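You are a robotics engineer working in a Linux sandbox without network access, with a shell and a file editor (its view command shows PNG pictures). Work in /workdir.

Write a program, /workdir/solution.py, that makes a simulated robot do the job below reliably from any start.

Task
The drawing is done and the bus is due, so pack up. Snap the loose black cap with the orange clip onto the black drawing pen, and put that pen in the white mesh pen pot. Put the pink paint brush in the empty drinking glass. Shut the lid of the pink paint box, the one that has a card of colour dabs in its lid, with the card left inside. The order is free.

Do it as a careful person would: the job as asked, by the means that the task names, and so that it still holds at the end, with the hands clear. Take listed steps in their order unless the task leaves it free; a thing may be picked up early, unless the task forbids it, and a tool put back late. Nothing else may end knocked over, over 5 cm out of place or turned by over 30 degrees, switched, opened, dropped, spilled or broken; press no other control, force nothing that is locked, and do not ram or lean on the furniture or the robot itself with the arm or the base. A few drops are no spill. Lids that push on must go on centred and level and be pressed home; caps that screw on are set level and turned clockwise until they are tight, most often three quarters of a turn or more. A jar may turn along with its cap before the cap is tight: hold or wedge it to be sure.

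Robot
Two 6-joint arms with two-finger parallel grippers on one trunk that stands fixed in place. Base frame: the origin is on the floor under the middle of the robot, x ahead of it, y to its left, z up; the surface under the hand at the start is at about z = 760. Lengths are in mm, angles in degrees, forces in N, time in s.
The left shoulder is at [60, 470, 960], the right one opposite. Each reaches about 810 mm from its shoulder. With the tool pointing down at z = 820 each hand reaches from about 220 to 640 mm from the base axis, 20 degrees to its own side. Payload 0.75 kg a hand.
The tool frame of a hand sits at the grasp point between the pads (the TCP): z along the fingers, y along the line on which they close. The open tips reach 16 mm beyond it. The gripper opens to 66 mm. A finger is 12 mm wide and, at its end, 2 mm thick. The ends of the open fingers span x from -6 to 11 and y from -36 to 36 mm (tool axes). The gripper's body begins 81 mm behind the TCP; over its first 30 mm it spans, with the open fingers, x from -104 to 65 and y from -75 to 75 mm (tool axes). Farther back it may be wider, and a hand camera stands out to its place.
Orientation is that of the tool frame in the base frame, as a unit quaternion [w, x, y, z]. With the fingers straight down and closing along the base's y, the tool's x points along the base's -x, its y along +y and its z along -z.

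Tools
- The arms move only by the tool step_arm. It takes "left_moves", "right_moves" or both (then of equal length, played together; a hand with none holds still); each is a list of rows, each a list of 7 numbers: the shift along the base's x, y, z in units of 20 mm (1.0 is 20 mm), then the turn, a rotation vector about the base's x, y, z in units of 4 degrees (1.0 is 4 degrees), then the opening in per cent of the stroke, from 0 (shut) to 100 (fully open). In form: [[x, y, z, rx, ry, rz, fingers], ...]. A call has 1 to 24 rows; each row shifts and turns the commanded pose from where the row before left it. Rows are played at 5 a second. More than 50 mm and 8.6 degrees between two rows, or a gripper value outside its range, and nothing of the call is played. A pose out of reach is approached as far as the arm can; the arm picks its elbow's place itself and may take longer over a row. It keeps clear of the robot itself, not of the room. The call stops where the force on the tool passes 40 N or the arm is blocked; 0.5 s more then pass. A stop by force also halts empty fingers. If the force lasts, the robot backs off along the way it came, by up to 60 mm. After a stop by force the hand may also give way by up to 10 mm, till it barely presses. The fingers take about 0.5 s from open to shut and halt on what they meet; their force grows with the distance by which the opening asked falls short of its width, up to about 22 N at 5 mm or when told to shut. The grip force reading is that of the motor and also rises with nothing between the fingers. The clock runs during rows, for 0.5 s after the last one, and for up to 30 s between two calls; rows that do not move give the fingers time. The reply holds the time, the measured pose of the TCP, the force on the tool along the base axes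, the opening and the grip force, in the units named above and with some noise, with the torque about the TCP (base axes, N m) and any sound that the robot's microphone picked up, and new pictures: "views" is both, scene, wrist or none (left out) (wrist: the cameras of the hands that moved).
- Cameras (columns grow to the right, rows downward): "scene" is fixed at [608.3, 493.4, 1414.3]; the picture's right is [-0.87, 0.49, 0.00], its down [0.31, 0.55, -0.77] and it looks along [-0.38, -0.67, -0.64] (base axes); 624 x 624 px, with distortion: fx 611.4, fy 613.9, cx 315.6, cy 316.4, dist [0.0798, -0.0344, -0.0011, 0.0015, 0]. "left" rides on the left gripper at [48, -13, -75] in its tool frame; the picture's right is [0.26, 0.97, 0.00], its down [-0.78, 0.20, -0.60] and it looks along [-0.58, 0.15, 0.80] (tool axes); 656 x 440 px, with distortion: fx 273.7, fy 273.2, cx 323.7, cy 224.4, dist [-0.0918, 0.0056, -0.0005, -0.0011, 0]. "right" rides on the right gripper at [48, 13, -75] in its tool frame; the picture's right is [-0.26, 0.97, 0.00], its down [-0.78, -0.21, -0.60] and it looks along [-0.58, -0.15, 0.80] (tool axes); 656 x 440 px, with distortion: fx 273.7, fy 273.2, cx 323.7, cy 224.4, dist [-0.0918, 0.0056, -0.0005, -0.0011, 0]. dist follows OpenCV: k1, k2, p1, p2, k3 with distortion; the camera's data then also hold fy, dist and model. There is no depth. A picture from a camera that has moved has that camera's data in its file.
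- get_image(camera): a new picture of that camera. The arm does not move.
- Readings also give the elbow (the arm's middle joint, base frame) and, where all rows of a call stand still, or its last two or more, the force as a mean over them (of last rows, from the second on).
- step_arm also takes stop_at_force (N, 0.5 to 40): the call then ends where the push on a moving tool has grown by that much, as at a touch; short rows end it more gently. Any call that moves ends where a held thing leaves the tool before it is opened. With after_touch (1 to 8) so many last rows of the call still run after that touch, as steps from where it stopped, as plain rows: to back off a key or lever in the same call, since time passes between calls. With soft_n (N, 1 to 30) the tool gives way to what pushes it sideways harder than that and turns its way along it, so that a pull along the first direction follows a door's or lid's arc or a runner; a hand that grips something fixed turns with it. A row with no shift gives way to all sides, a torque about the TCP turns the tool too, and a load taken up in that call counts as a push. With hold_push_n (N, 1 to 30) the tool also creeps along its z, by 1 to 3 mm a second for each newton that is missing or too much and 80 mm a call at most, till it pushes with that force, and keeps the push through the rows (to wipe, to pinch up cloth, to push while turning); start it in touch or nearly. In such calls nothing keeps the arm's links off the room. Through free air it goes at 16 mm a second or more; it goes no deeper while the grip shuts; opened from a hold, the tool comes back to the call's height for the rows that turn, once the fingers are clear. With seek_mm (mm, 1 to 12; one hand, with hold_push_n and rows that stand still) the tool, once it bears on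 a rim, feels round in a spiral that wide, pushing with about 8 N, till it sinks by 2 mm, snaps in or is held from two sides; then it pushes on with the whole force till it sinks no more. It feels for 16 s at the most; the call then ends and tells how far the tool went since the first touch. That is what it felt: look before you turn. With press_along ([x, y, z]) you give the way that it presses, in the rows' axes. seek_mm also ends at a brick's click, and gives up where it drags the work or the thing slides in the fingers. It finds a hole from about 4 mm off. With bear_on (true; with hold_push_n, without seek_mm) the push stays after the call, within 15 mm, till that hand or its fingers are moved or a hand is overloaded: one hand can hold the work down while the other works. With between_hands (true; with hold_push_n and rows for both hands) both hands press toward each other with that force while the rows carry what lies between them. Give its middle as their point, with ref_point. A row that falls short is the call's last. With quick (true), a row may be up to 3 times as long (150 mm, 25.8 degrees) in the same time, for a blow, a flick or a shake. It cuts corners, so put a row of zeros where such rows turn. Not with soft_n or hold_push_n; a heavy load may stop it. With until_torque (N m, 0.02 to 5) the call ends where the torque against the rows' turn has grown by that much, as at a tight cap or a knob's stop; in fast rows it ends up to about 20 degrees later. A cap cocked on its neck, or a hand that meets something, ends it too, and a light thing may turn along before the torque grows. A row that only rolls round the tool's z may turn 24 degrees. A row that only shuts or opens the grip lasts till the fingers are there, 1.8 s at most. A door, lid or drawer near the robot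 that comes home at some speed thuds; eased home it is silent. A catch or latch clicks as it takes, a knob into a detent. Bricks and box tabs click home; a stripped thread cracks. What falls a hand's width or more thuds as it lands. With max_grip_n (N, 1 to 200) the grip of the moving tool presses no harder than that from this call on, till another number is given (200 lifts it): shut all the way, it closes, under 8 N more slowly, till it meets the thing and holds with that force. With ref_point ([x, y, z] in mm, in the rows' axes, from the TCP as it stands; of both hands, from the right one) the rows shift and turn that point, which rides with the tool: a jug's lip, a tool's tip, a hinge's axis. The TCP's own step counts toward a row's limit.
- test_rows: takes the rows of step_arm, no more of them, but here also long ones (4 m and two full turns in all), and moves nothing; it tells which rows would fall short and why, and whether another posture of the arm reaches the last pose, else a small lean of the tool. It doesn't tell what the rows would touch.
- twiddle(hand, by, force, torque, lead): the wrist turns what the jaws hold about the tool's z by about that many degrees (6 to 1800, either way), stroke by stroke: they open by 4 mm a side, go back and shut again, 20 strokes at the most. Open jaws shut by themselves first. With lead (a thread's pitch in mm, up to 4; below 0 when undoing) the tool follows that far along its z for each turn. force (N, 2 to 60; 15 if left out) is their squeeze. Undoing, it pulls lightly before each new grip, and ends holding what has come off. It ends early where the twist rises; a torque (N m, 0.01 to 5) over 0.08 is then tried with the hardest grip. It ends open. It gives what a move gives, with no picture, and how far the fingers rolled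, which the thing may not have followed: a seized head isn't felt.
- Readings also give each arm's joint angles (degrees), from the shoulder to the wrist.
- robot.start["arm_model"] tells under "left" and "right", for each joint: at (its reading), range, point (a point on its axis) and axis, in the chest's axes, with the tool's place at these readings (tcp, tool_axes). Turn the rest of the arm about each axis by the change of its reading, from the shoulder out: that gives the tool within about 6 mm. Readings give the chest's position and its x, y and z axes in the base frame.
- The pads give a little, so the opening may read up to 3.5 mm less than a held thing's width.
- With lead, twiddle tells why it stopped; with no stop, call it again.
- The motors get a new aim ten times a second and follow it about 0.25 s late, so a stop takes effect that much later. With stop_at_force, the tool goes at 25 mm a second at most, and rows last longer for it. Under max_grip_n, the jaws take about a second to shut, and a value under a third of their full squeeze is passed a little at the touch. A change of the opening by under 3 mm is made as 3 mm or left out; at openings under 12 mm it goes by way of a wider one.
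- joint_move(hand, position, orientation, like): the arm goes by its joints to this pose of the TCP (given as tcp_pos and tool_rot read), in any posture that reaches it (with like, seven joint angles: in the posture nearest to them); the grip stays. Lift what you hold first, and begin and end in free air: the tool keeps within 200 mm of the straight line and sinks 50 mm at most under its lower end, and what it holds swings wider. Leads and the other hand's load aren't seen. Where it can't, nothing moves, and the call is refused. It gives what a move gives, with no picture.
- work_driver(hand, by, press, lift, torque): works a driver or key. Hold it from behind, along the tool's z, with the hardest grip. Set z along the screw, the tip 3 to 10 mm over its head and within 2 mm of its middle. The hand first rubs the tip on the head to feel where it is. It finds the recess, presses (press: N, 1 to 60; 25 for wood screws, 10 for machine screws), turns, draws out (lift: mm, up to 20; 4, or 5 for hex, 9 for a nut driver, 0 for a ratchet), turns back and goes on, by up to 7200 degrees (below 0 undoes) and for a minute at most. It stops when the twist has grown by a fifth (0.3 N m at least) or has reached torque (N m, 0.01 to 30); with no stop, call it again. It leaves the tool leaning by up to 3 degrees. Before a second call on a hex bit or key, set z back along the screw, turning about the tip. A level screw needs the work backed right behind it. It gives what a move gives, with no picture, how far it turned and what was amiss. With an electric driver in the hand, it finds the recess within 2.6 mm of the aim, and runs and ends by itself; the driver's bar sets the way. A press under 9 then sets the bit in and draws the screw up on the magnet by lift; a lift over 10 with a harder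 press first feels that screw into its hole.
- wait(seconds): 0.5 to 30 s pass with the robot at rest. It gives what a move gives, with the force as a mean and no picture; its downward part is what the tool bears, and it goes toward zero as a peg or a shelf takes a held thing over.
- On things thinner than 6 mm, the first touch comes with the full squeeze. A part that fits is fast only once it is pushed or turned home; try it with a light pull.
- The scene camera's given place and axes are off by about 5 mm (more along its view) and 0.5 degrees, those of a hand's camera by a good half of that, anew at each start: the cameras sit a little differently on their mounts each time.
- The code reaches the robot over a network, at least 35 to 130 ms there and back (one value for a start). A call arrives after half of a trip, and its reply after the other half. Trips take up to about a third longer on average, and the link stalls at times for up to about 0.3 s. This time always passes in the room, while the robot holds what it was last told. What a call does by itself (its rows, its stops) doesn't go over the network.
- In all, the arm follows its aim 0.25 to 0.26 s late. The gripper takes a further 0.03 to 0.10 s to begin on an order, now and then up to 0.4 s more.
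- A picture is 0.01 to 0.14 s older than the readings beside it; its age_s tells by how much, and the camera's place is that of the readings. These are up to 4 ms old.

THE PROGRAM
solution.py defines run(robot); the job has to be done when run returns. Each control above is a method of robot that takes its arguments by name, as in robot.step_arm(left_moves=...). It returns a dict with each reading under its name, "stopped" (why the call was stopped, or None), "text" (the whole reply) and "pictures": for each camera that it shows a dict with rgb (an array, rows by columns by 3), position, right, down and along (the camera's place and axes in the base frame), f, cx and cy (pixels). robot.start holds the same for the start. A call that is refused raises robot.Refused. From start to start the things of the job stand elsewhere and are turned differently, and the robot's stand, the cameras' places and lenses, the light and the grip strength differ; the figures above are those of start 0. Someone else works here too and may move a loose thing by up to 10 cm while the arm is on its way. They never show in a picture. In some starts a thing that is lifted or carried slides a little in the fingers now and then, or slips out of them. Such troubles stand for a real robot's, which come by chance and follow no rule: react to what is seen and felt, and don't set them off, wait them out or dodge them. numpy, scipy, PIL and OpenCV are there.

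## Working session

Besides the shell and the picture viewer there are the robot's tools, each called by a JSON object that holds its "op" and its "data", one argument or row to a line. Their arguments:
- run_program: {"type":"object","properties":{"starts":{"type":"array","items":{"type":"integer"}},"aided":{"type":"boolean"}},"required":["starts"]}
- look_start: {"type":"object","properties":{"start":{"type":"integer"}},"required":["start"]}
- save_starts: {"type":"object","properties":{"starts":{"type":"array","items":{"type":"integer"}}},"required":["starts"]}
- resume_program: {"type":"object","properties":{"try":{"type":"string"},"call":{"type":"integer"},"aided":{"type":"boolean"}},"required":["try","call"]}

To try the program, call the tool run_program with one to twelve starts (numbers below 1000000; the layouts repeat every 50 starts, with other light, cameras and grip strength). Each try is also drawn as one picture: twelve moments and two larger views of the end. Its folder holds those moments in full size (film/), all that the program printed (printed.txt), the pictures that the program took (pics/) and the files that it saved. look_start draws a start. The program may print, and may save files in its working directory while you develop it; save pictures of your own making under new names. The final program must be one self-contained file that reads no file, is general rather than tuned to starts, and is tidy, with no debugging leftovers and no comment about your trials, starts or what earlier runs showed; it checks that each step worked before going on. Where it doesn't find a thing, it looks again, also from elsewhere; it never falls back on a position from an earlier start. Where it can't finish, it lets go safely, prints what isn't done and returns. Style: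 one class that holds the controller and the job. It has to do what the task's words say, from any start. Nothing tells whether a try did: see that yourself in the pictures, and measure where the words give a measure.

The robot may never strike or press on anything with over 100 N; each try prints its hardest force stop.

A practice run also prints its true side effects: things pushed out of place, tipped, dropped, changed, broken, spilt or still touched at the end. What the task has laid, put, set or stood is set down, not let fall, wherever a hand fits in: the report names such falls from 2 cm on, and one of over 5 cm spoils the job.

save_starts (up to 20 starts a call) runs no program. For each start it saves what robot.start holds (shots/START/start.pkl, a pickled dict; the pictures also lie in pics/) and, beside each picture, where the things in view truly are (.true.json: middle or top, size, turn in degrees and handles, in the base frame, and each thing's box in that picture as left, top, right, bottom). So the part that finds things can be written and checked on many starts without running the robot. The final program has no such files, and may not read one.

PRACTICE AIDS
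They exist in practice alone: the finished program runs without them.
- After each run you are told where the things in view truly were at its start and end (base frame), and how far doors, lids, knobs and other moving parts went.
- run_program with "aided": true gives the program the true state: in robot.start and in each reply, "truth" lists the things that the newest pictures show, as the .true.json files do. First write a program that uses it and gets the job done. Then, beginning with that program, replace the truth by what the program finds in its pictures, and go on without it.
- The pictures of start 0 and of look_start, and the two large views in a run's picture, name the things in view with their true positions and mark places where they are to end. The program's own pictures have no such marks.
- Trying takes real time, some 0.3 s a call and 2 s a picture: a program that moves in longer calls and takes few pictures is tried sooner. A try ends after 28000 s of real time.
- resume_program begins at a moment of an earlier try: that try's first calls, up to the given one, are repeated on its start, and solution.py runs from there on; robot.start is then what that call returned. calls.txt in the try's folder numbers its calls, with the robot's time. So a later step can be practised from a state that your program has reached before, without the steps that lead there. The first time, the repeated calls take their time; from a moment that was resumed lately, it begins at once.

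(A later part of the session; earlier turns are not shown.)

```bash
cd /workdir && cat dev/parts/10_arm.py dev/parts/20_move.py
```

```text
class PackUp:
    """The controller and the job."""

    def __init__(self, robot):
        self.robot = robot
        self.state = robot.start
        self.random = np.random.default_rng(0)
        self.arm = {hand: self.describe_arm(hand) for hand in HANDS}
        for hand in HANDS:
            q = self.motor_joints(hand)
            self.arm[hand].aim = q + 0.75 * self.lead(hand, q, 0)
        self.box = None
        self.lane = None
        self.vessels = {}
        self.rods = {}  # the slim things that are on the table, as last seen
        self.homes = {}  # where each was taken from
        self.false_alarms = collections.Counter()  # how often each seemed to have moved but had not
        self.heard = ""

    # ------------------------------------------------------------ kinematics

    def describe_arm(self, hand):
        """An arm's dimensions and the state that its controller keeps."""
        model = self.state["arm_model"][hand]
        point = np.array(model["point"])
        upper = point[3] - point[1]
        picture = self.state["pictures"][hand]
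        tcp, axes = self.read_pose(hand)
        return Record(
            side=np.sign(model["axis"][0][2]),
            shoulder=point[1] + self.state["chest position"],
            upper=np.linalg.norm(upper),
            crank=angle_between(upper, Z) - model["at"][1],
            fore=np.linalg.norm(point[5] - point[3]),
            tool=np.linalg.norm(model["tcp"] - point[5]),
            limits=np.delete(np.array(model["range"]), 2, axis=0),
            lens=axes.T @ (picture["position"] - tcp),
            lens_axes=axes.T @ frame(picture["along"], picture["right"]),
            offset=np.zeros(6),     # true minus read joint angles
            stand=np.eye(3),        # how the arm's base is tilted
            mount=np.zeros(6),      # the camera's shift and turn on its mount
            aim=None,               # the commanded joint angles
            adrift=False,           # whether the robot has changed the command by itself
            way=np.zeros(6),        # the way each joint was last driven
            opening=STROKE,
            load=None,              # the slim thing that it holds, in tool axes
            passing=False)          # whether it holds that only to pass it on

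    def chain(self, hand, q, stand=None):
        """Each joint's place and axis, then the TCP's place and axes."""
        arm = self.arm[hand]
        base = (arm.stand if stand is None else stand) @ turn(Z, arm.side * q[0])
        elbow = arm.shoulder + arm.upper * base @ turn(Y, q[1] + arm.crank)[:, 2]
        fore = base @ turn(Y, q[1] + q[2]) @ turn(Z, arm.side * q[3])
        wrist = elbow + arm.fore * fore[:, 2]
        tool = fore @ turn(Y, q[4]) @ turn(Z, arm.side * q[5])
        places = np.array([arm.shoulder, arm.shoulder, elbow, wrist, wrist, wrist])
        axes = np.array([arm.side * base[:, 2], base[:, 1], base[:, 1], arm.side * fore[:, 2],
                         fore[:, 1], arm.side * tool[:, 2]])
        return places, axes, wrist + arm.tool * tool[:, 2], tool

    def forward(self, hand, q):
        return self.chain(hand, q)[2:]

    def nominal(self, hand, q):
        """The pose that the robot itself reckons for these joint readings."""
        return self.chain(hand, q, np.eye(3))[2:]

    def jacobian(self, hand, q):
        places, axes, tcp, _ = self.chain(hand, q)
        return np.vstack([np.radians(np.cross(axes, tcp - places)).T, axes.T])

    def inverse(self, hand, tcp, axes):
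        """Joint angles for a pose, whether or not they are within the limits."""
        arm = self.arm[hand]
        wrist = (tcp - arm.tool * axes[:, 2] - arm.shoulder) @ arm.stand
        span = np.linalg.norm(wrist)
        inner = [np.degrees(np.arccos(np.clip((a * a + span * span - b * b) / (2 * a * span), -1, 1)))
                 for a, b in ((arm.upper, arm.fore), (arm.fore, arm.upper))]
        slope = angle_between(wrist, Z)
        shoulder = slope - inner[0] - arm.crank
        rest = (arm.stand @ turn(Z, bearing(wrist)) @ turn(Y, slope + inner[1])).T @ axes
        return np.array([arm.side * bearing(wrist), shoulder, slope + inner[1] - shoulder,
                         arm.side * bearing(rest[:, 2]), angle_between(rest[:, 2], Z),
                         arm.side * bearing([-rest[2, 0], rest[2, 1]])])

    def joint_margin(self, hand, q):
        """Degrees left to the nearest limit, stretched elbow or straight wrist."""
        arm = self.arm[hand]
        low, high = arm.limits.T + [[4], [-4]]
        low[2] = arm.crank + 19
        low[4] = 14
        return min((q - low).min(), (high - q).min())

    def read_pose(self, hand):
        w, x, y, z = self.state[hand + "_tool_rot"]
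        return np.array(self.state[hand + "_tcp_pos"]), Rotation.from_quat([x, y, z, w]).as_matrix()

    def motor_joints(self, hand):
        """The joint readings, refined by the finer reading of the tool's pose."""
        q = np.delete(self.state[hand + "_joint angles"], 2)
        tcp, axes = self.nominal(hand, q)
        read_tcp, read_axes = self.read_pose(hand)
        weight = np.array([0.6, 0.6, 0.6, 1, 1, 1])
        miss = np.r_[read_tcp - tcp, rotation_vector(read_axes @ axes.T)]
        system = np.vstack([weight[:, None] * self.jacobian(hand, q), np.eye(6)])
        return q + np.linalg.lstsq(system, np.r_[weight * miss, np.zeros(6)], rcond=None)[0]

    def joints(self, hand):
        return self.motor_joints(hand) + self.arm[hand].offset

    def pose(self, hand):
        return self.forward(hand, self.joints(hand))

    def held(self, hand):
        """A hand's load as it lies in the base frame."""
        load = self.arm[hand].load
        tcp, axes = self.pose(hand)
        return Record(name=load.name, end=tcp + axes @ load.end, axes=axes @ load.axes)

    @staticmethod
    def as_load(rod, tcp, axes):
        """A slim thing in the axes of a tool that has shut on it, and so centred it."""
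        local = axes.T @ rod.axes
        return Record(name=rod.name, end=axes.T @ (rod.end - tcp) * [1, 0, 1],
                      axes=frame(local[:, 2] * [1, 0, 1], local[:, 0]))

    @staticmethod
    def carrying(load, end, axis, closing):
        """The tool pose that has a load's end at a place and its axis and the fingers' closing along these."""
        axes = frame(axis, closing) @ frame(load.axes[:, 2], Y).T
        return end - axes @ load.end, axes

    @staticmethod
    def middle(rod):
        return rod.end + rod.axes[:, 2] * RODS[rod.name].length / 2

    # ------------------------------------------------------------- clearance

    def hand_spheres(self, opening):
        """Spheres round the gripper, in tool axes; the fingers' come first."""
        finger = FINGER + [0, opening / 2, 0, 0]
        return np.vstack([finger, finger * [1, -1, 1, 1], BODY])

    @staticmethod
    def rod_spheres(rod):
        kind = RODS[rod.name]
        along = np.linspace(kind.radius, kind.length - kind.radius, 16)[:, None]
        return np.c_[rod.end + along * rod.axes[:, 2], np.full(16, kind.radius)]

    def spheres(self, hand, q, opening=None, loaded=True):
        """Spheres round the gripper, the forearm and the load, which may have swivelled a little."""
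        arm = self.arm[hand]
        places, _, tcp, axes = self.chain(hand, q)
        forearm = places[2] + np.linspace(0, 0.8, 5)[:, None] * (places[3] - places[2])
        local = [self.hand_spheres(arm.opening if opening is None else opening),
                 np.c_[(forearm - tcp) @ axes, np.full(5, 40)]]
        if loaded and arm.load:
            local.append(self.rod_spheres(arm.load))
            local[-1][:, 3] += 0.05 * np.linalg.norm(local[-1][:, :3], axis=1)
        local = np.vstack(local)
        return np.c_[tcp + local[:, :3] @ axes.T, local[:, 3]]

    def room_gap(self, spheres, ignore=()):
        """Each sphere's distance from the nearest thing that stands on the table."""
        points = spheres[:, :3]
        gaps = [points[:, 2] - TABLE - VESSEL_ROOM] if len(self.vessels) < len(VESSELS) else []

        def block(local, half):
            outside = np.abs(local) - half
            return np.linalg.norm(np.maximum(outside, 0), axis=1) + np.minimum(outside.max(1), 0)

        for name, vessel in self.vessels.items():
            if name not in ignore:
                local = np.c_[np.linalg.norm(points[:, :2] - vessel.place[:2], axis=1), points[:, 2] - TABLE]
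                gaps.append(block(local, [vessel.radius, vessel.height]))
        for name, rod in self.rods.items():
            if name not in ignore:
                along = np.clip((points - rod.end) @ rod.axes[:, 2], 0, RODS[name].length)
                gaps.append(np.linalg.norm(points - rod.end - along[:, None] * rod.axes[:, 2], axis=1)
                            - RODS[name].radius)
        gaps.append(block(points, PLATFORM))
        if self.lane:
            for wall, side in ((self.lane.left, 1), (self.lane.right, -1)):
                middle = [self.lane.front + 1000, wall + 1000 * side, TABLE]
                gaps.append(block(points - middle, [1000, 1000, CLUTTER_HEIGHT]))
        if self.box and "box" not in ignore:
            local = (points - self.box.place) @ turn(Z, self.box.yaw)
            gaps.append(block(local, [*BOX_HALF, BOX_HEIGHT]))
            hinge, axes = self.lid_frame(self.box, self.box.lid)
            half = np.array([LID_LENGTH / 2, BOX_HALF[1], LID_THICK / 2])
            gaps.append(block((points - hinge) @ axes - half * [-1, 0, 1], half))
        return np.min(gaps, axis=0) - spheres[:, 3]

    def berth(self, spheres):
        """How far spheres keep from wherever someone might move the vessels."""
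        gaps = [np.maximum(np.linalg.norm(spheres[:, :2] - vessel.place[:2], axis=1) - vessel.radius - MOVED_BY,
                           spheres[:, 2] - TABLE - VESSELS[name].height) - spheres[:, 3]
                for name, vessel in self.vessels.items()]
        return np.min(gaps, initial=MOVED_BY)

    def clearance(self, hand, q, opening=None, ignore=()):
        """The least distance from an arm to the things, the table and the other arm.

        The fingers and their load may come down to the table; the rest stays
        above whatever low clutter lies on it.
        """
        own = self.spheres(hand, q, opening)
        gap = self.room_gap(own, ignore).min()
        bulky = own[2 * len(FINGER):][:len(BODY)]
        gap = min(gap, (bulky[:, 2] - bulky[:, 3]).min() - TABLE - 22)
        if "arm" not in ignore:
            other = self.other(hand)
            gap = min(gap, self.sphere_gap(own, self.spheres(other, self.arm[other].aim)))
        return gap

    @staticmethod
    def sphere_gap(a, b):
        apart = np.linalg.norm(a[:, None, :3] - b[None, :, :3], axis=2)
        return (apart - a[:, None, 3] - b[None, :, 3]).min()

    @staticmethod
    def other(hand):
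        return HANDS[1 - HANDS.index(hand)]

    @staticmethod
    def lid_frame(box, angle):
        """The hinge's middle and the lid's axes: it runs along -x, z is its outside."""
        axes = turn(Z, box.yaw)
        return box.place + axes @ [BOX_HALF[0], 0, BOX_HEIGHT], axes @ turn(Y, angle)

    # ---------------------------------------------------------------- motion

    def slack(self, hand, q):
        """How far each joint sags under its command, and how far friction lets it trail."""
        places, axes, _, tool = self.chain(hand, q)
        weights = np.array([0.0181 * (places[2] - places[0]), 0.0131 * (places[3] - places[2]), tool[:, 2]])
        borne = np.array([weights[first:].sum(0) for first in (0, 0, 1, 2, 2, 2)])
        torque = (axes * np.cross(borne, Z)).sum(1)
        return -JOINT_GIVE * torque, JOINT_FRICTION + JOINT_LOAD_FRICTION * abs(torque)

    def lead(self, hand, q, way):
        """How far the command must be ahead of joints that slide this way (1, -1 or 0 for at rest)."""
        sag, trail = self.slack(hand, q)
        return way * trail - sag

    def neutral(self, hand):
        """The command under which an arm's joints neither pull nor push."""
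        q = self.motor_joints(hand)
        return q + self.lead(hand, q, 0)

    def command(self, hand, aims, **options):
        """Sends rows that take the commanded joint angles through this list."""
        arm = self.arm[hand]
        poses = [self.nominal(hand, q) for q in [arm.aim, *aims]]
        rows = np.array([[*((tcp - tcp0) / 20), *(rotation_vector(axes @ axes0.T) / 4), 100 * arm.opening / STROKE]
                         for (tcp0, axes0), (tcp, axes) in zip(poses, poses[1:])]).tolist()
        arm.aim = aims[-1]
        for first in range(0, len(rows), 24):
            self.state = self.robot.step_arm(**{hand + "_moves": rows[first:first + 24]}, **options)
            self.heard += " ".join(line for line in self.state["text"].splitlines() if "heard" in line)
            halted = self.state["stopped"] or "out of reach" in self.state["text"]
            if halted or "hold_push_n" in options:
                arm.aim, arm.way, arm.adrift = self.neutral(hand), np.zeros(6), True
                self.arm[self.other(hand)].adrift |= bool(halted)
            self.check_loads()
            if halted:
                return False
        return True

    def check_loads(self):
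        for hand, arm in self.arm.items():
            if arm.load and self.state[hand + "_grip_width"] < 2:
                lost, arm.load = self.held(hand), None
                axes = frame(heading(bearing(lost.axes[:, 2])), Z)
                below = np.r_[self.middle(lost)[:2], TABLE + RODS[lost.name].radius]
                self.rods[lost.name] = Record(name=lost.name, axes=axes, score=0,
                                              end=below - axes[:, 2] * RODS[lost.name].length / 2)
                raise Slip("the %s slipped out of the %s hand" % (lost.name, hand))

    def follow(self, hand, path, **options):
        """Drives an arm along a list of true joint angles, making up for sag and friction.

        A joint that only goes on a little keeps the lead that it has.
        """
        arm = self.arm[hand]
        if arm.adrift:
            self.relax(hand)
        last = first = self.joints(hand)
        kept = arm.aim - (last - arm.offset) - self.lead(hand, last, arm.way)
        aims = [arm.aim]
        for q in path:
            way = np.where(abs(q - last) > 0.02, np.sign(q - last), arm.way)
            kept *= (way == arm.way) & (abs(q - first) < 0.6)
            arm.way, last = way, q
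            goal = q - arm.offset + self.lead(hand, q, way) + kept
            aims += list(np.linspace(aims[-1], goal, self.row_count(hand, aims[-1], goal, 45, 8) + 1)[1:])
        return self.command(hand, aims[1:], **options)

    def row_count(self, hand, start, end, shift, twist):
        """How many rows of at most this shift and twist lie between two postures."""
        (tcp0, axes0), (tcp, axes) = self.forward(hand, start), self.forward(hand, end)
        return int(np.ceil(max(np.linalg.norm(tcp - tcp0) / shift,
                               np.linalg.norm(rotation_vector(axes @ axes0.T)) / twist, 1e-6)))

    def sweep(self, hand, start, end):
        """An eased path in joint space. A stretched elbow goes slowly, since its
        friction would else read as a blow on the tool."""
        marks = np.linspace(start, end, 9)
        pace = []
        for a, b in zip(marks, marks[1:]):
            elbow_step = np.interp(min(a[2], b[2]), [30, 70], [1.2, 7])
            pace.append(max(self.row_count(hand, a, b, 3, 0.65) / 10, abs(b[2] - a[2]) / elbow_step))
        count = int(sum(pace)) + 3
        speed = np.minimum(np.minimum(np.arange(count), np.arange(count)[::-1]) + 1, 3)
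        parts = np.interp(np.cumsum(speed) / speed.sum(), np.cumsum([0, *pace]) / sum(pace), np.linspace(0, 1, 9))
        return list(start + parts[:, None] * (end - start))

    def line(self, hand, start, end, step=10.0):
        """Joint angles along the straight line between two poses; None if out of reach."""
        shift, twist = end[0] - start[0], rotation_vector(end[1] @ start[1].T)
        count = int(max(np.linalg.norm(shift) / step, np.linalg.norm(twist) / 4)) + 1
        path = np.array([self.inverse(hand, start[0] + part * shift, rotation(part * twist) @ start[1])
                         for part in np.linspace(0, 1, count + 1)])
        if abs(np.diff(path, axis=0)).max() > 25 or min(self.joint_margin(hand, q) for q in path[1:]) < -3:
            return None
        return list(path[1:])

    def settle(self, hand, goal, tolerance=1.0, point=TIP * Z):
        """Nudges an arm until a point of its tool is where these joint angles would put it.

        The big joints move in jerks, so they are left alone once they are
        near, and the wrist takes up the rest across the fingers.
        """
        tcp, axes = self.forward(hand, goal)
        weight = np.zeros((6, 6))
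        weight[:3, :3] = np.diag([1, 1, 0.4]) @ axes.T
        weight[:3, 3:] = weight[:3, :3] @ np.radians(np.cross(np.eye(3), axes @ point)).T
        weight[3:, 3:] = 0.3 * np.eye(3)
        tries = np.zeros(6)
        for _ in range(5):
            q = self.joints(hand)
            now, now_axes = self.forward(hand, q)
            miss = weight @ np.r_[tcp - now, rotation_vector(axes @ now_axes.T)]
            if np.linalg.norm(miss) < tolerance:
                return
            jacobian = weight @ self.jacobian(hand, q)
            best = None
            for big in ([], [0], [1], [2], [0, 1], [0, 2], [1, 2], [0, 1, 2]):
                used = big + [3, 4, 5]
                step = np.zeros(6)
                step[used] = np.linalg.lstsq(jacobian[:, used], miss, rcond=None)[0]
                back = step * self.arm[hand].way < 0
                cost = np.linalg.norm(miss - jacobian @ step) + (0.15 + 0.25 * back)[big].sum()
                if best is None or cost < best[0]:
                    best = cost, step
            step = 0.85 * best[1] * (abs(best[1]) > 0.05)
            if not self.follow(hand, [q + step * (1 + 0.6 * tries)]):
                return
            stuck = abs(self.joints(hand) - q) < 0.3 * abs(step)
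            tries = stuck * np.minimum(tries + 1, 2)

    def glide(self, hand, tcp, axes=None, step=10.0, tolerance=None, **options):
        """Moves the tool in a straight line."""
        start = self.pose(hand)
        path = self.line(hand, start, (tcp, start[1] if axes is None else axes), step)
        if path is None:
            raise Trouble("a straight move is out of reach")
        done = self.follow(hand, path, **options)
        if done and tolerance:
            self.settle(hand, path[-1], tolerance)
        return done

    def route(self, hand, goal, roundabout=False):
        """The roomiest of some ways to these joint angles; None if none is clear. A load stays above the table."""
        start = self.joints(hand)
        loaded = bool(self.arm[hand].load)

        def gaps(q):
            spheres = self.spheres(hand, q)
            room = [self.clearance(hand, q), (spheres[:, 2] - spheres[:, 3]).min() - TABLE - 10]
            if loaded:
                room.append(self.forward(hand, q)[0][0] - self.lane.front + 55)
            return np.array([min(room), self.berth(spheres)])

        def shortfall(q):
            """Near a tight start or goal, less room has to do."""
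            wanted = np.minimum((end_gaps + abs(ends - q).max(1)[:, None] * [0.4, 2]).min(0), [35, 10])
            room = gaps(q)
            return np.maximum(wanted - room, 0) @ [1, 0.15] if room[0] >= min(10, wanted[0]) else np.inf

        def raised(q, lift):
            tcp, axes = self.forward(hand, q)
            back = unit((self.arm[hand].shoulder - tcp) * [1, 1, 0])
            return self.inverse(hand, tcp + lift * (Z + 0.4 * back), axes)

        def scattered():
            return raised((start + goal) / 2, self.random.uniform(0, 200)) + self.random.normal(0, 15, 6)

        ends = np.array([start, goal])
        end_gaps = np.array([gaps(start), gaps(goal)]) - 3
        lifts = (0, 50), (50, 0), (30, 80), (80, 30), (90, 90), (160, 160), (240, 240)
        routes = [] if roundabout else [[]] + [[raised(start, up), raised(goal, down)] for up, down in lifts]
        routes += [[scattered()] for _ in range(40)]
        routes += [[raised(start, 50), scattered(), raised(goal, 50)] for _ in range(60)]
        best, least = None, np.inf
        for marks in routes:
            if all(self.joint_margin(hand, q) > 0 for q in marks):
                marks = [start, *marks, goal]
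                path = [q for a, b in zip(marks, marks[1:]) for q in self.sweep(hand, a, b)]
                worst = 0
                for q in path + [(a + b) / 2 for a, b in zip(path, path[1:]) if loaded]:
                    worst = max(worst, shortfall(q))
                    if worst + len(path) / 5 >= least:
                        break
                else:
                    best, least = path, worst + len(path) / 5
                    if worst < 2:
                        break
        return best

    def travel(self, hand, goal, tolerance=None):
        """Takes an arm to these joint angles. A stop on the way may be mere friction, so it tries again."""
        for attempt in range(3):
            path = self.route(hand, goal, attempt == 2)
            if not path:
                raise Trouble("no clear way for the %s arm" % hand)
            if self.follow(hand, path):
                return self.settle(hand, goal, tolerance) if tolerance else None
        raise Trouble("the %s arm was stopped on its way" % hand)

    def press(self, hand, force):
        """Leans on what the tool touches with about this force, without pushing it sideways."""
        arm = self.arm[hand]
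        q = self.joints(hand)
        torque = np.degrees(force @ self.jacobian(hand, q)[:3]) / 1000
        arm.way = np.clip(torque, -1, 1)
        goal = q - arm.offset + self.lead(hand, q, arm.way) + 0.65 * JOINT_GIVE * torque
        return self.command(hand, np.linspace(arm.aim, goal, self.row_count(hand, arm.aim, goal, 3, 3) + 1)[1:])

    def relax(self, hand):
        """Takes the strain off an arm. A command that is adrift is given anew as a whole pose."""
        arm = self.arm[hand]
        goal, arm.way = self.neutral(hand), np.zeros(6)
        if arm.adrift:
            tcp, axes = self.nominal(hand, goal)
            with contextlib.suppress(self.robot.Refused):
                self.state = self.robot.joint_move(
                    hand=hand, position=tcp.tolist(), like=list(self.state[hand + "_joint angles"]),
                    orientation=np.roll(Rotation.from_matrix(axes).as_quat(), 1).tolist())
                arm.aim, arm.adrift = goal, bool(self.state["stopped"])
        else:
            self.command(hand, np.linspace(arm.aim, goal, self.row_count(hand, arm.aim, goal, 20, 6) + 1)[1:])

    def grip(self, hand, opening, **options):
        """Sets the fingers; gives the width that they come to."""
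        arm = self.arm[hand]
        arm.opening = opening
        self.command(hand, [arm.aim], **options)
        return self.state[hand + "_grip_width"]

    def park(self, hand):
        arm = self.arm[hand]
        place = arm.shoulder + [190, 150 * arm.side, 150]
        q = self.inverse(hand, place, frame(-Z, -heading(35 * arm.side)))
        if abs(q - self.joints(hand)).max() > 5:
            self.travel(hand, q)

    def make_way(self, hand, point):
        """Takes a hand away from where the other is to work; a load stays low over the table."""
        if not self.arm[hand].load:
            return self.park(hand)
        tcp, axes = self.pose(hand)

        def rate(x, y, z, yaw):
            place = np.array([x, y, z])
            plan = self.ease(hand, [(place, turn(Z, yaw) @ axes)], needed=20)
            if plan:
                apart = np.linalg.norm(self.spheres(hand, plan.postures[0])[:, :2] - point[:2], axis=1).min()
                plan.score += min(apart, 190) / 2 - z / 10 - np.linalg.norm(place - tcp) / 30 - abs(yaw) / 10
            return plan

        sideways = sorted(point[1] - self.arm[hand].side * np.array([80, 330]))
        plan = self.best_of(rate, [self.lane.front, sideways[0], TABLE + 50, -60],
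                            [self.lane.front + 130, sideways[1], TABLE + 280, 60], 500)
        if plan:
            self.travel(hand, plan.postures[0])

    # -------------------------------------------------------------- planning

    def best_of(self, rate, low, high, count=1200):
        """A random search for the values to which rate() gives the plan of the highest score."""
        low, high = np.array([low, high], float)
        best = None
        for index in range(3 * count):
            values = self.random.uniform(low, high)
            if best and index > 0.6 * count:
                values = np.clip(best.values + 0.2 * (values - (low + high) / 2), low, high)
            plan = rate(*values)
            if plan and (not best or plan.score > best.score):
                best, plan.values = plan, values
            if best and index > count and (index - count) % (count // 3) == 0:
                break
        return best

    def ease(self, hand, poses, opening=None, ignore=(), needed=3):
        """A plan for a run of tool poses, scored by how far it keeps from limits and things; None if too near."""
        postures = [self.inverse(hand, *pose) for pose in poses]
        margin = min(self.joint_margin(hand, q) for q in postures)
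        if margin < 4 or abs(np.diff(postures, axis=0)).max(initial=0) > 50:
            return None
        gap = min(self.clearance(hand, q, opening, ignore) for q in postures)
        if gap < needed:
            return None
        berth = min(self.berth(self.spheres(hand, q, opening)) for q in postures)
        return Record(hand=hand, poses=poses, postures=postures,
                      score=min(margin, 22) + min(gap, 18) + min(berth, 0) / 15)
```

```bash
cd /workdir && cat dev/parts/30_cam.py dev/parts/40_box.py
```

```text
    # --------------------------------------------------------------- cameras

    def look(self, hand, shown=None):
        """A new picture of a hand's camera, with the camera's place and the picture's features."""
        self.state = self.robot.wait(seconds=0.5)
        self.check_loads()
        picture = self.robot.get_image(camera=hand)["pictures"][hand]
        view = Record(camera=hand, q=self.motor_joints(hand), rgb=picture["rgb"].astype(np.float32),
                      focal=np.array([picture["f"], picture["fy"]]),
                      middle=np.array([picture["cx"], picture["cy"]]),
                      dist=np.array(picture["dist"], float))
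        view.place, view.axes = self.hand_camera(hand, view.q)
        view.maps = self.features(view.rgb, self.free_sight(view, shown))
        return view

    def hand_camera(self, hand, reading):
        """Place and axes of a hand's camera at these joint readings."""
        arm = self.arm[hand]
        tcp, axes = self.forward(hand, reading + arm.offset)
        return (tcp + axes @ (arm.lens + arm.lens_axes @ arm.mount[:3]),
                axes @ arm.lens_axes @ rotation(arm.mount[3:]))

    def vantages(self, hand, target, distances, count, accept, busy):
        """Postures, as unlike each other as can be, from which a hand's camera has a free sight of a point.

        They keep out of the way of the postures that the other arm is busy in.
        """
        arm, other = self.arm[hand], self.other(hand)
        outward = bearing(target - arm.shoulder)
        busy = busy or [self.joints(other)]
        blocking = self.spheres(other, busy[0], loaded=False)
        swept = np.vstack([self.spheres(other, q) for q in busy])
        postures, roomy = [], []
        for _ in range(6000):
            yaw, pitch, roll, spin = self.random.uniform([-45, -15, -40, -110], [45, 75, 40, 110])
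            axes = turn(Z, outward + yaw) @ turn(X, roll) @ turn(Y, 180 - pitch) @ turn(Z, spin)
            aside = [-0.1, self.random.uniform(-0.6, 0.6), 1] if arm.load else [-0.35, -0.13 * arm.side, 1]
            sight = axes @ unit(np.array(aside))
            if not accept(sight):
                continue
            distance = self.random.uniform(*distances)
            q = self.inverse(hand, target - sight * distance - axes @ arm.lens, axes)
            if abs(q[3]) > 130 or self.joint_margin(hand, q) < 10:
                continue
            line = np.c_[target - np.linspace(25, distance - 30, 16)[:, None] * sight, np.zeros(16)]
            opening = None if arm.load else STROKE
            own = self.spheres(hand, q, opening)
            if (self.clearance(hand, q, opening) > 25 and self.sphere_gap(own, swept) > 25
                    and self.sphere_gap(line, own[2 * len(FINGER) + len(BODY):]) > 8
                    and self.sphere_gap(line, blocking) > 3
                    and (not self.rods or self.room_gap(line, RODS).min() > 1)
                    and (not arm.load or own[0, 0] > self.lane.front - 30)):
                postures.append(q)
                roomy += [q] * bool(self.berth(own) > 5)
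                if len(roomy) == 14 * count:
                    break
        postures = roomy if len(roomy) > 2 * count else postures
        if not postures:
            return []
        scaled = np.array(postures) * [2, 1.5, 1, 1, 1.5, 0.6]
        chosen = [np.abs(postures - self.joints(hand)).max(1).argmin()]
        while len(chosen) < min(count, len(postures)):
            chosen.append(np.linalg.norm(scaled[:, None] - scaled[chosen], axis=2).min(1).argmax())
        return sorted((postures[i] for i in chosen), key=lambda q: abs(q[5] - postures[chosen[0]][5]))

    def look_at(self, hand, target, distances, count, accept, shown=None, busy=None):
        """Pictures of a point from several sides, along lines of sight that are accepted."""
        views = []
        for q in self.vantages(hand, target, distances, count, accept, busy):
            try:
                self.travel(hand, q)
            except Slip:
                raise
            except Trouble:
                continue
            if not self.arm[hand].load and self.arm[hand].opening < STROKE:
                self.grip(hand, STROKE)
            views.append(self.look(hand, shown))
        return views

    def watch_over(self, plan, target, accept):
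        """Posts the idle hand where it can watch a plan being carried out; gives its first picture in a list."""
        for distances in ((190, 270), (270, 350), (350, 450)):
            views = self.look_at(self.other(plan.hand), target, distances, 1, accept, plan.hand, plan.postures)
            if views:
                return views
        self.park(self.other(plan.hand))
        return []

    @staticmethod
    def project(view, points, camera=None):
        """Pixels of points; those behind or far beside the camera go off the picture."""
        place, axes = camera or (view.place, view.axes)
        local = (points - place) @ axes
        depth = local[..., 2]
        x, y = (local[..., i] / np.maximum(depth, 1e-3) for i in (0, 1))
        square = x * x + y * y
        k1, k2, p1, p2, k3 = view.dist
        radial = 1 + square * (k1 + square * (k2 + square * k3))
        bent = np.stack([x * radial + 2 * p1 * x * y + p2 * (square + 2 * x * x),
                         y * radial + p1 * (square + 2 * y * y) + 2 * p2 * x * y], axis=-1)
        return np.where(((depth > 1) & (square < 4.5))[..., None], bent * view.focal + view.middle, -1e4)

    @staticmethod
    def rays(view, pixels):
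        matrix = np.array([[view.focal[0], 0, view.middle[0]], [0, view.focal[1], view.middle[1]], [0, 0, 1]])
        flat = cv2.undistortPointsIter(np.asarray(pixels, float).reshape(-1, 1, 2), matrix, view.dist,
                                       None, None, (cv2.TERM_CRITERIA_COUNT, 20, 0))[:, 0]
        rays = np.c_[flat, np.ones(len(flat))] @ view.axes.T
        return rays / np.linalg.norm(rays, axis=1, keepdims=True)

    def unproject(self, view, pixels, height):
        """The points at this height that the pixels show."""
        rays = self.rays(view, pixels)
        return view.place + rays * (height - view.place[2]) / rays[:, 2:]

    def cover(self, view, mask, points):
        """Clears a mask where a view shows the solid that these points span."""
        pixels = self.project(view, points)
        pixels = pixels[pixels[:, 0] > -5e3]
        if len(pixels):
            cv2.fillConvexPoly(mask, cv2.convexHull(pixels.astype(np.int32)), 0)

    def free_sight(self, view, shown=None):
        """1 where a view is not blocked by the arms or their loads, bar the load of the hand shown."""
        mask = np.ones(view.rgb.shape[:2], np.float32)
        circle = np.exp(2j * np.pi * np.arange(12) / 12)[:, None]
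        for hand in HANDS:
            tcp, axes = self.pose(hand)
            half = self.state[hand + "_grip_width"] / 2
            corners = np.array([[x, half + y, z] for z, low, high, outer in FINGER_OUTLINE
                                for x in (low, high) for y in (-2, outer)])
            edges = np.vstack([np.linspace(a, b, 8) for a, b in itertools.combinations(corners, 2)])
            for side in (-1, 1):
                self.cover(view, mask, tcp + (edges * [1, side, 1]) @ axes.T)
            spheres = self.spheres(hand, self.joints(hand), loaded=False)[2 * len(FINGER):] * (hand != view.camera)
            if self.arm[hand].load and hand != shown:
                spheres = np.vstack([spheres, self.rod_spheres(self.held(hand)) + [0, 0, 0, 3]])
            for sphere in spheres[spheres[:, 3] > 0]:
                across = frame(sphere[:3] - view.place, view.axes[:, 0])
                ring = circle.real * across[:, 0] + circle.imag * across[:, 1]
                self.cover(view, mask, sphere[:3] + 1.2 * sphere[3] * ring)
        return mask

    @staticmethod
    def features(rgb, mask):
        """Maps of what the things are told by, in the order of TONE to SEEN."""
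        smooth = blur(rgb, 0.6) + 15
        red, green, blue = np.log(smooth).transpose(2, 0, 1)
        tone = np.log(smooth.mean(2))
        ground = cv2.morphologyEx(tone, cv2.MORPH_OPEN, np.ones((9, 9), np.uint8))
        glint = (tone - ground - 0.25) / 0.9 * (ground < 4.7) - 2 * abs(red - blue - blur(red - blue, 6))
        orange = np.minimum(red - green, green - blue) / 0.3 - 1
        orange -= 3 * np.maximum(cv2.morphologyEx(orange, cv2.MORPH_OPEN, np.ones((15, 15), np.uint8)) + 0.5, 0)
        pink = np.minimum(red - green, 2 * (blue - green) + 0.4) / 0.4 - 0.7
        black = np.minimum((5.15 - np.maximum(red, blue)) / 0.4, 2 - abs(red - blue) / 0.35)
        return np.dstack([tone, *np.clip([glint, orange, pink, black], 0, 1), mask]).astype(np.float32)

    def sample(self, view, image, points):
        """An image's values where these points lie; zero off the picture."""
        pixels = self.project(view, points).astype(np.float32)
        values = cv2.remap(image, pixels.reshape(len(pixels), -1, 2), None, cv2.INTER_LINEAR)
        return values.reshape(pixels.shape[:-1] + image.shape[2:])

    @staticmethod
    def level_grid(low, high, height, step):
        """Points of a level rectangle: rows run along x, columns along y."""
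        x, y = np.meshgrid(np.arange(low[0], high[0], step), np.arange(low[1], high[1], step), indexing="ij")
        return np.stack([x, y, np.full_like(x, height)], axis=-1)

    # ------------------------------------------- the paint box and calibration

    def pan_template(self, yaw, step):
        """The tray of pans from above, as level_grid would show it, and its mask."""
        reach = 84.0
        local = self.level_grid([-reach] * 2, [reach + step / 2] * 2, 0.0, step / 2)[..., :2]
        local = local @ turn(Z, yaw)[:2, :2] + PANS.mean(0)[:2]
        offset = np.abs(local[:, :, None] - PANS[:, :2]) - [8.5, 7.5]
        nearest = offset.max(-1).argmin(-1)
        outside = offset.max(-1).min(-1)
        image = np.where((outside < 0)[..., None], PAN_COLOURS[nearest], 225)
        return blur(image, 1.2)[::2, ::2], (outside < 6)[::2, ::2].astype(np.float32)

    def pan_candidates(self, view, low, high, yaws):
        """Poses at which a view shows a tray of paint pans, the best first."""
        step = 3.0
        grid = self.level_grid(low, high, TABLE + PANS[0, 2], step / 2)
        image = blur(self.sample(view, view.rgb, grid), 1.2)[::2, ::2]
        grid = grid[::2, ::2]
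        image -= blur(image.mean(2), 5)[..., None]
        found = []
        for yaw in yaws:
            template, mask = self.pan_template(yaw, step)
            template -= (blur(template.mean(2) * mask, 5) / (blur(mask, 5) + 1e-6))[..., None]
            template = (template - template[mask > 0].mean(0)) * mask[..., None]
            energy = cv2.matchTemplate((image ** 2).sum(2), mask, cv2.TM_CCORR) + 300 * mask.sum()
            score = cv2.matchTemplate(image, template, cv2.TM_CCORR) / np.sqrt(energy * (template ** 2).sum())
            for _ in range(2):
                row, column = np.unravel_index(score.argmax(), score.shape)
                middle = grid[row + len(mask) // 2, column + len(mask) // 2]
                found.append(Record(score=score[row, column], yaw=yaw, lid=0.0,
                                    place=middle - turn(Z, yaw) @ PANS.mean(0)))
                score[max(row - 25, 0):row + 25, max(column - 25, 0):column + 25] = -1
        best = []
        for box in sorted(found, key=lambda box: -box.score):
            if box.score > 0.3 and all(np.linalg.norm(box.place - kept.place) > 100 for kept in best):
                best.append(box)
        return best

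    def pan_pixels(self, view, box):
        """Which pans a view shows and where, from a rough pose of the box in it."""
        darkest = blur(view.rgb.min(2), 0.6)
        tray = cv2.morphologyEx(darkest, cv2.MORPH_CLOSE, np.ones((41, 41), np.uint8))
        _, _, stats, centres = cv2.connectedComponentsWithStats(
            (darkest < 0.6 * tray).astype(np.uint8), connectivity=4)
        pans = box.place + PANS @ turn(Z, box.yaw).T
        camera = view.place, view.axes
        for tolerance in (0.45, 0.3, 0.15, 0.08):
            pixels = self.project(view, pans, camera)
            spans = np.stack([self.project(view, pans + turn(Z, box.yaw) @ side, camera) - pixels
                              for side in (17 * X, 15 * Y)], axis=-1)
            area = np.abs(np.linalg.det(spans)) + 1e-6
            apart = np.linalg.norm(pixels[:, None] - centres, axis=2)
            apart[np.abs(np.log(stats[:, 4] / area[:, None])) > 0.4] = np.inf
            good = apart.min(1) < tolerance * np.sqrt(area)
            if good.sum() < 12:
                return None
            seen = centres[apart.argmin(1)[good]]

            def moved(change):
                twist = rotation(change[3:])
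                return box.place + twist @ (view.place - box.place) + change[:3], twist @ view.axes

            change = least_squares(lambda change: (self.project(view, pans[good], moved(change)) - seen).ravel(),
                                   np.zeros(6), loss="soft_l1").x
            camera = moved(change)
        return Record(view=view, pans=PANS[good], pixels=seen, camera=camera)

    def sight_pans(self, view, turned=9):
        """The pans as a view shows them, near where the box was last seen and turned by so much at most."""
        box = self.box
        yaws = box.yaw + np.arange(-turned, turned + 1, 3)
        for rough in self.pan_candidates(view, box.place - 200, box.place + 200, yaws)[:1]:
            return self.pan_pixels(view, rough)
        return None

    def box_pose(self, sighting):
        """The place and the turn of the box whose pans were sighted."""
        sighting.view.place, sighting.view.axes = self.hand_camera(sighting.view.camera, sighting.view.q)
        seen = self.unproject(sighting.view, sighting.pixels, TABLE + PANS[0, 2])
        a, b = (points[:, 0] + 1j * points[:, 1] for points in (sighting.pans, seen))
        yaw = np.angle(np.vdot(a - a.mean(), b - b.mean()), deg=True)
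        return seen.mean(0) - turn(Z, yaw) @ sighting.pans.mean(0), yaw

    def check_box(self, views):
        """Notes where views show the open box, and raises if that is not where it was."""
        for sighting in filter(None, (self.sight_pans(view, 60) for view in views)):
            before = Record(**vars(self.box))
            self.box.place, self.box.yaw = self.box_pose(sighting)
            angle, contrast = self.lid_opening(sighting.view, self.box)
            if contrast > 25 and abs(angle - self.box.lid) > 8:
                self.box.lid = angle
            if (np.linalg.norm(self.box.place - before.place) > 8 or abs(self.box.yaw - before.yaw) > 4
                    or self.box.lid != before.lid):
                raise Trouble("the paint box has been moved")

    def lid_opening(self, view, box, camera=None):
        """The angle at which a view shows the card of dabs in a box's lid, and how clearly."""
        paint = blur(view.rgb.max(2) - view.rgb.min(2) + (255 - view.rgb.min(2)) / 2, 0.7)
        seen = Record(**{**vars(view), **dict(zip(("place", "axes"), camera or ()))})
        best = 0.0, 0.0
        for angle in np.arange(40, 186, 1.5):
            hinge, axes = self.lid_frame(box, angle)
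            dabs, between = (self.sample(seen, paint, hinge + (DABS + shift) @ axes.T)
                             for shift in ([0, 0, 0], [10, 8.5, 0]))
            if (seen.place - hinge) @ axes[:, 2] < 0:
                best = max(best, (np.median((dabs - between) * (between > 0)), angle))
        return best[::-1]

    def find_box(self):
        """Looks from above for a tray of pans with a card of dabs in its lid."""
        for ahead, side, tilt in itertools.product((250, 300), (170, -170, 330, -330), (8, 25)):
            hand = HANDS[side < 0]
            self.park(self.other(hand))
            self.travel(hand, self.inverse(hand, np.array([ahead, side, 1070.0]), turn(Y, -tilt) @ frame(-Z, -X)))
            view = self.look(hand)
            for box in self.pan_candidates(view, [200, side - 400], [800, side + 400], np.arange(-180, 180, 6))[:3]:
                sighting = self.pan_pixels(view, box)
                if sighting:
                    box.lid, contrast = self.lid_opening(view, box, sighting.camera)
                    if contrast > 25:
                        self.box = box
                        return self.mark_lane(self.lane.sighting if self.lane else sighting)
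        raise Trouble("the paint box with the card of dabs was not found")

    def mark_lane(self, sighting):
        """The stretch of table, beside the box as first sighted, to which the arms keep when they are low."""
        (x, y, _), _ = self.box_pose(sighting)
        self.lane = Record(front=x - 60, left=y + 210, right=y - 640, sighting=sighting)

    def fit_calibration(self, sightings):
        """Fits the arms' errors and the box's pose to the pans seen; gives each sighting's miss."""
        spread = np.r_[np.tile([2, 0.7, 0.7, 3, 3, 3, 2, 2, 7, 0.3, 0.3, 0.3, 0.5, 0.5], 2), 100, 100, 20]
        place, yaw = self.box.place, self.box.yaw

        def misses(values):
            for arm, own in zip(self.arm.values(), values[:28].reshape(2, 14)):
                arm.offset, arm.mount, arm.stand = own[:6], own[6:12], rotation([*own[12:], 0])
            self.box.place, self.box.yaw = place + [*values[28:30], 0], yaw + values[30]
            return [self.project(each.view, self.box.place + each.pans @ turn(Z, self.box.yaw).T,
                                 self.hand_camera(each.view.camera, each.view.q)) - each.pixels
                    for each in sightings]

        def residuals(values):
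            # A shift of the whole grid in a picture is mostly play in the joints.
            parts = [np.r_[(miss - miss.mean(0)).ravel() / 0.25, miss.mean(0) / 0.4] for miss in misses(values)]
            return np.r_[np.concatenate(parts), values / spread]

        values = least_squares(residuals, np.zeros(31), x_scale=spread).x
        return np.array([np.sqrt((miss ** 2).sum(1).mean()) for miss in misses(values)])

    def calibrate(self):
        """Finds where the hands and their cameras truly are, with the pans as the target."""
        sightings = []
        for hand in HANDS:
            self.park(self.other(hand))
            axes = turn(Z, self.box.yaw)
            views = self.look_at(hand, self.box.place + axes @ PANS.mean(0), (190, 320), 9,
                                 lambda sight: sight[2] < -0.6 and sight @ axes[:, 0] > -0.15)
            sightings += filter(None, map(self.sight_pans, views))
        while min(sum(each.view.camera == hand for each in sightings) for hand in HANDS) >= 6:
            errors = self.fit_calibration(sightings)
            if errors.max() < 2:
                for each in sightings:
                    each.view.place, each.view.axes = self.hand_camera(each.view.camera, each.view.q)
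                self.box.lid = max((self.lid_opening(each.view, self.box) for each in sightings),
                                   key=lambda found: found[1])[0]
                return self.mark_lane(self.lane.sighting)
            sightings.pop(errors.argmax())
        raise Trouble("too few good views of the paint pans")

    def survey(self):
        """Pictures that cover the table where the hands may work."""
        views = []
        for hand in HANDS[::-1]:
            self.make_way(self.other(hand), self.box.place - 200 * Y)
            for y in np.arange(self.lane.right + 130, self.lane.left - 150, 140):
                for x in self.lane.front + np.array([30, 190]):
                    if (y > 50) == (hand == "left"):
                        views += self.look_at(hand, np.array([x, y, TABLE]), (250, 300), 1,
                                              lambda sight: sight[2] < -0.85)
        return views
```

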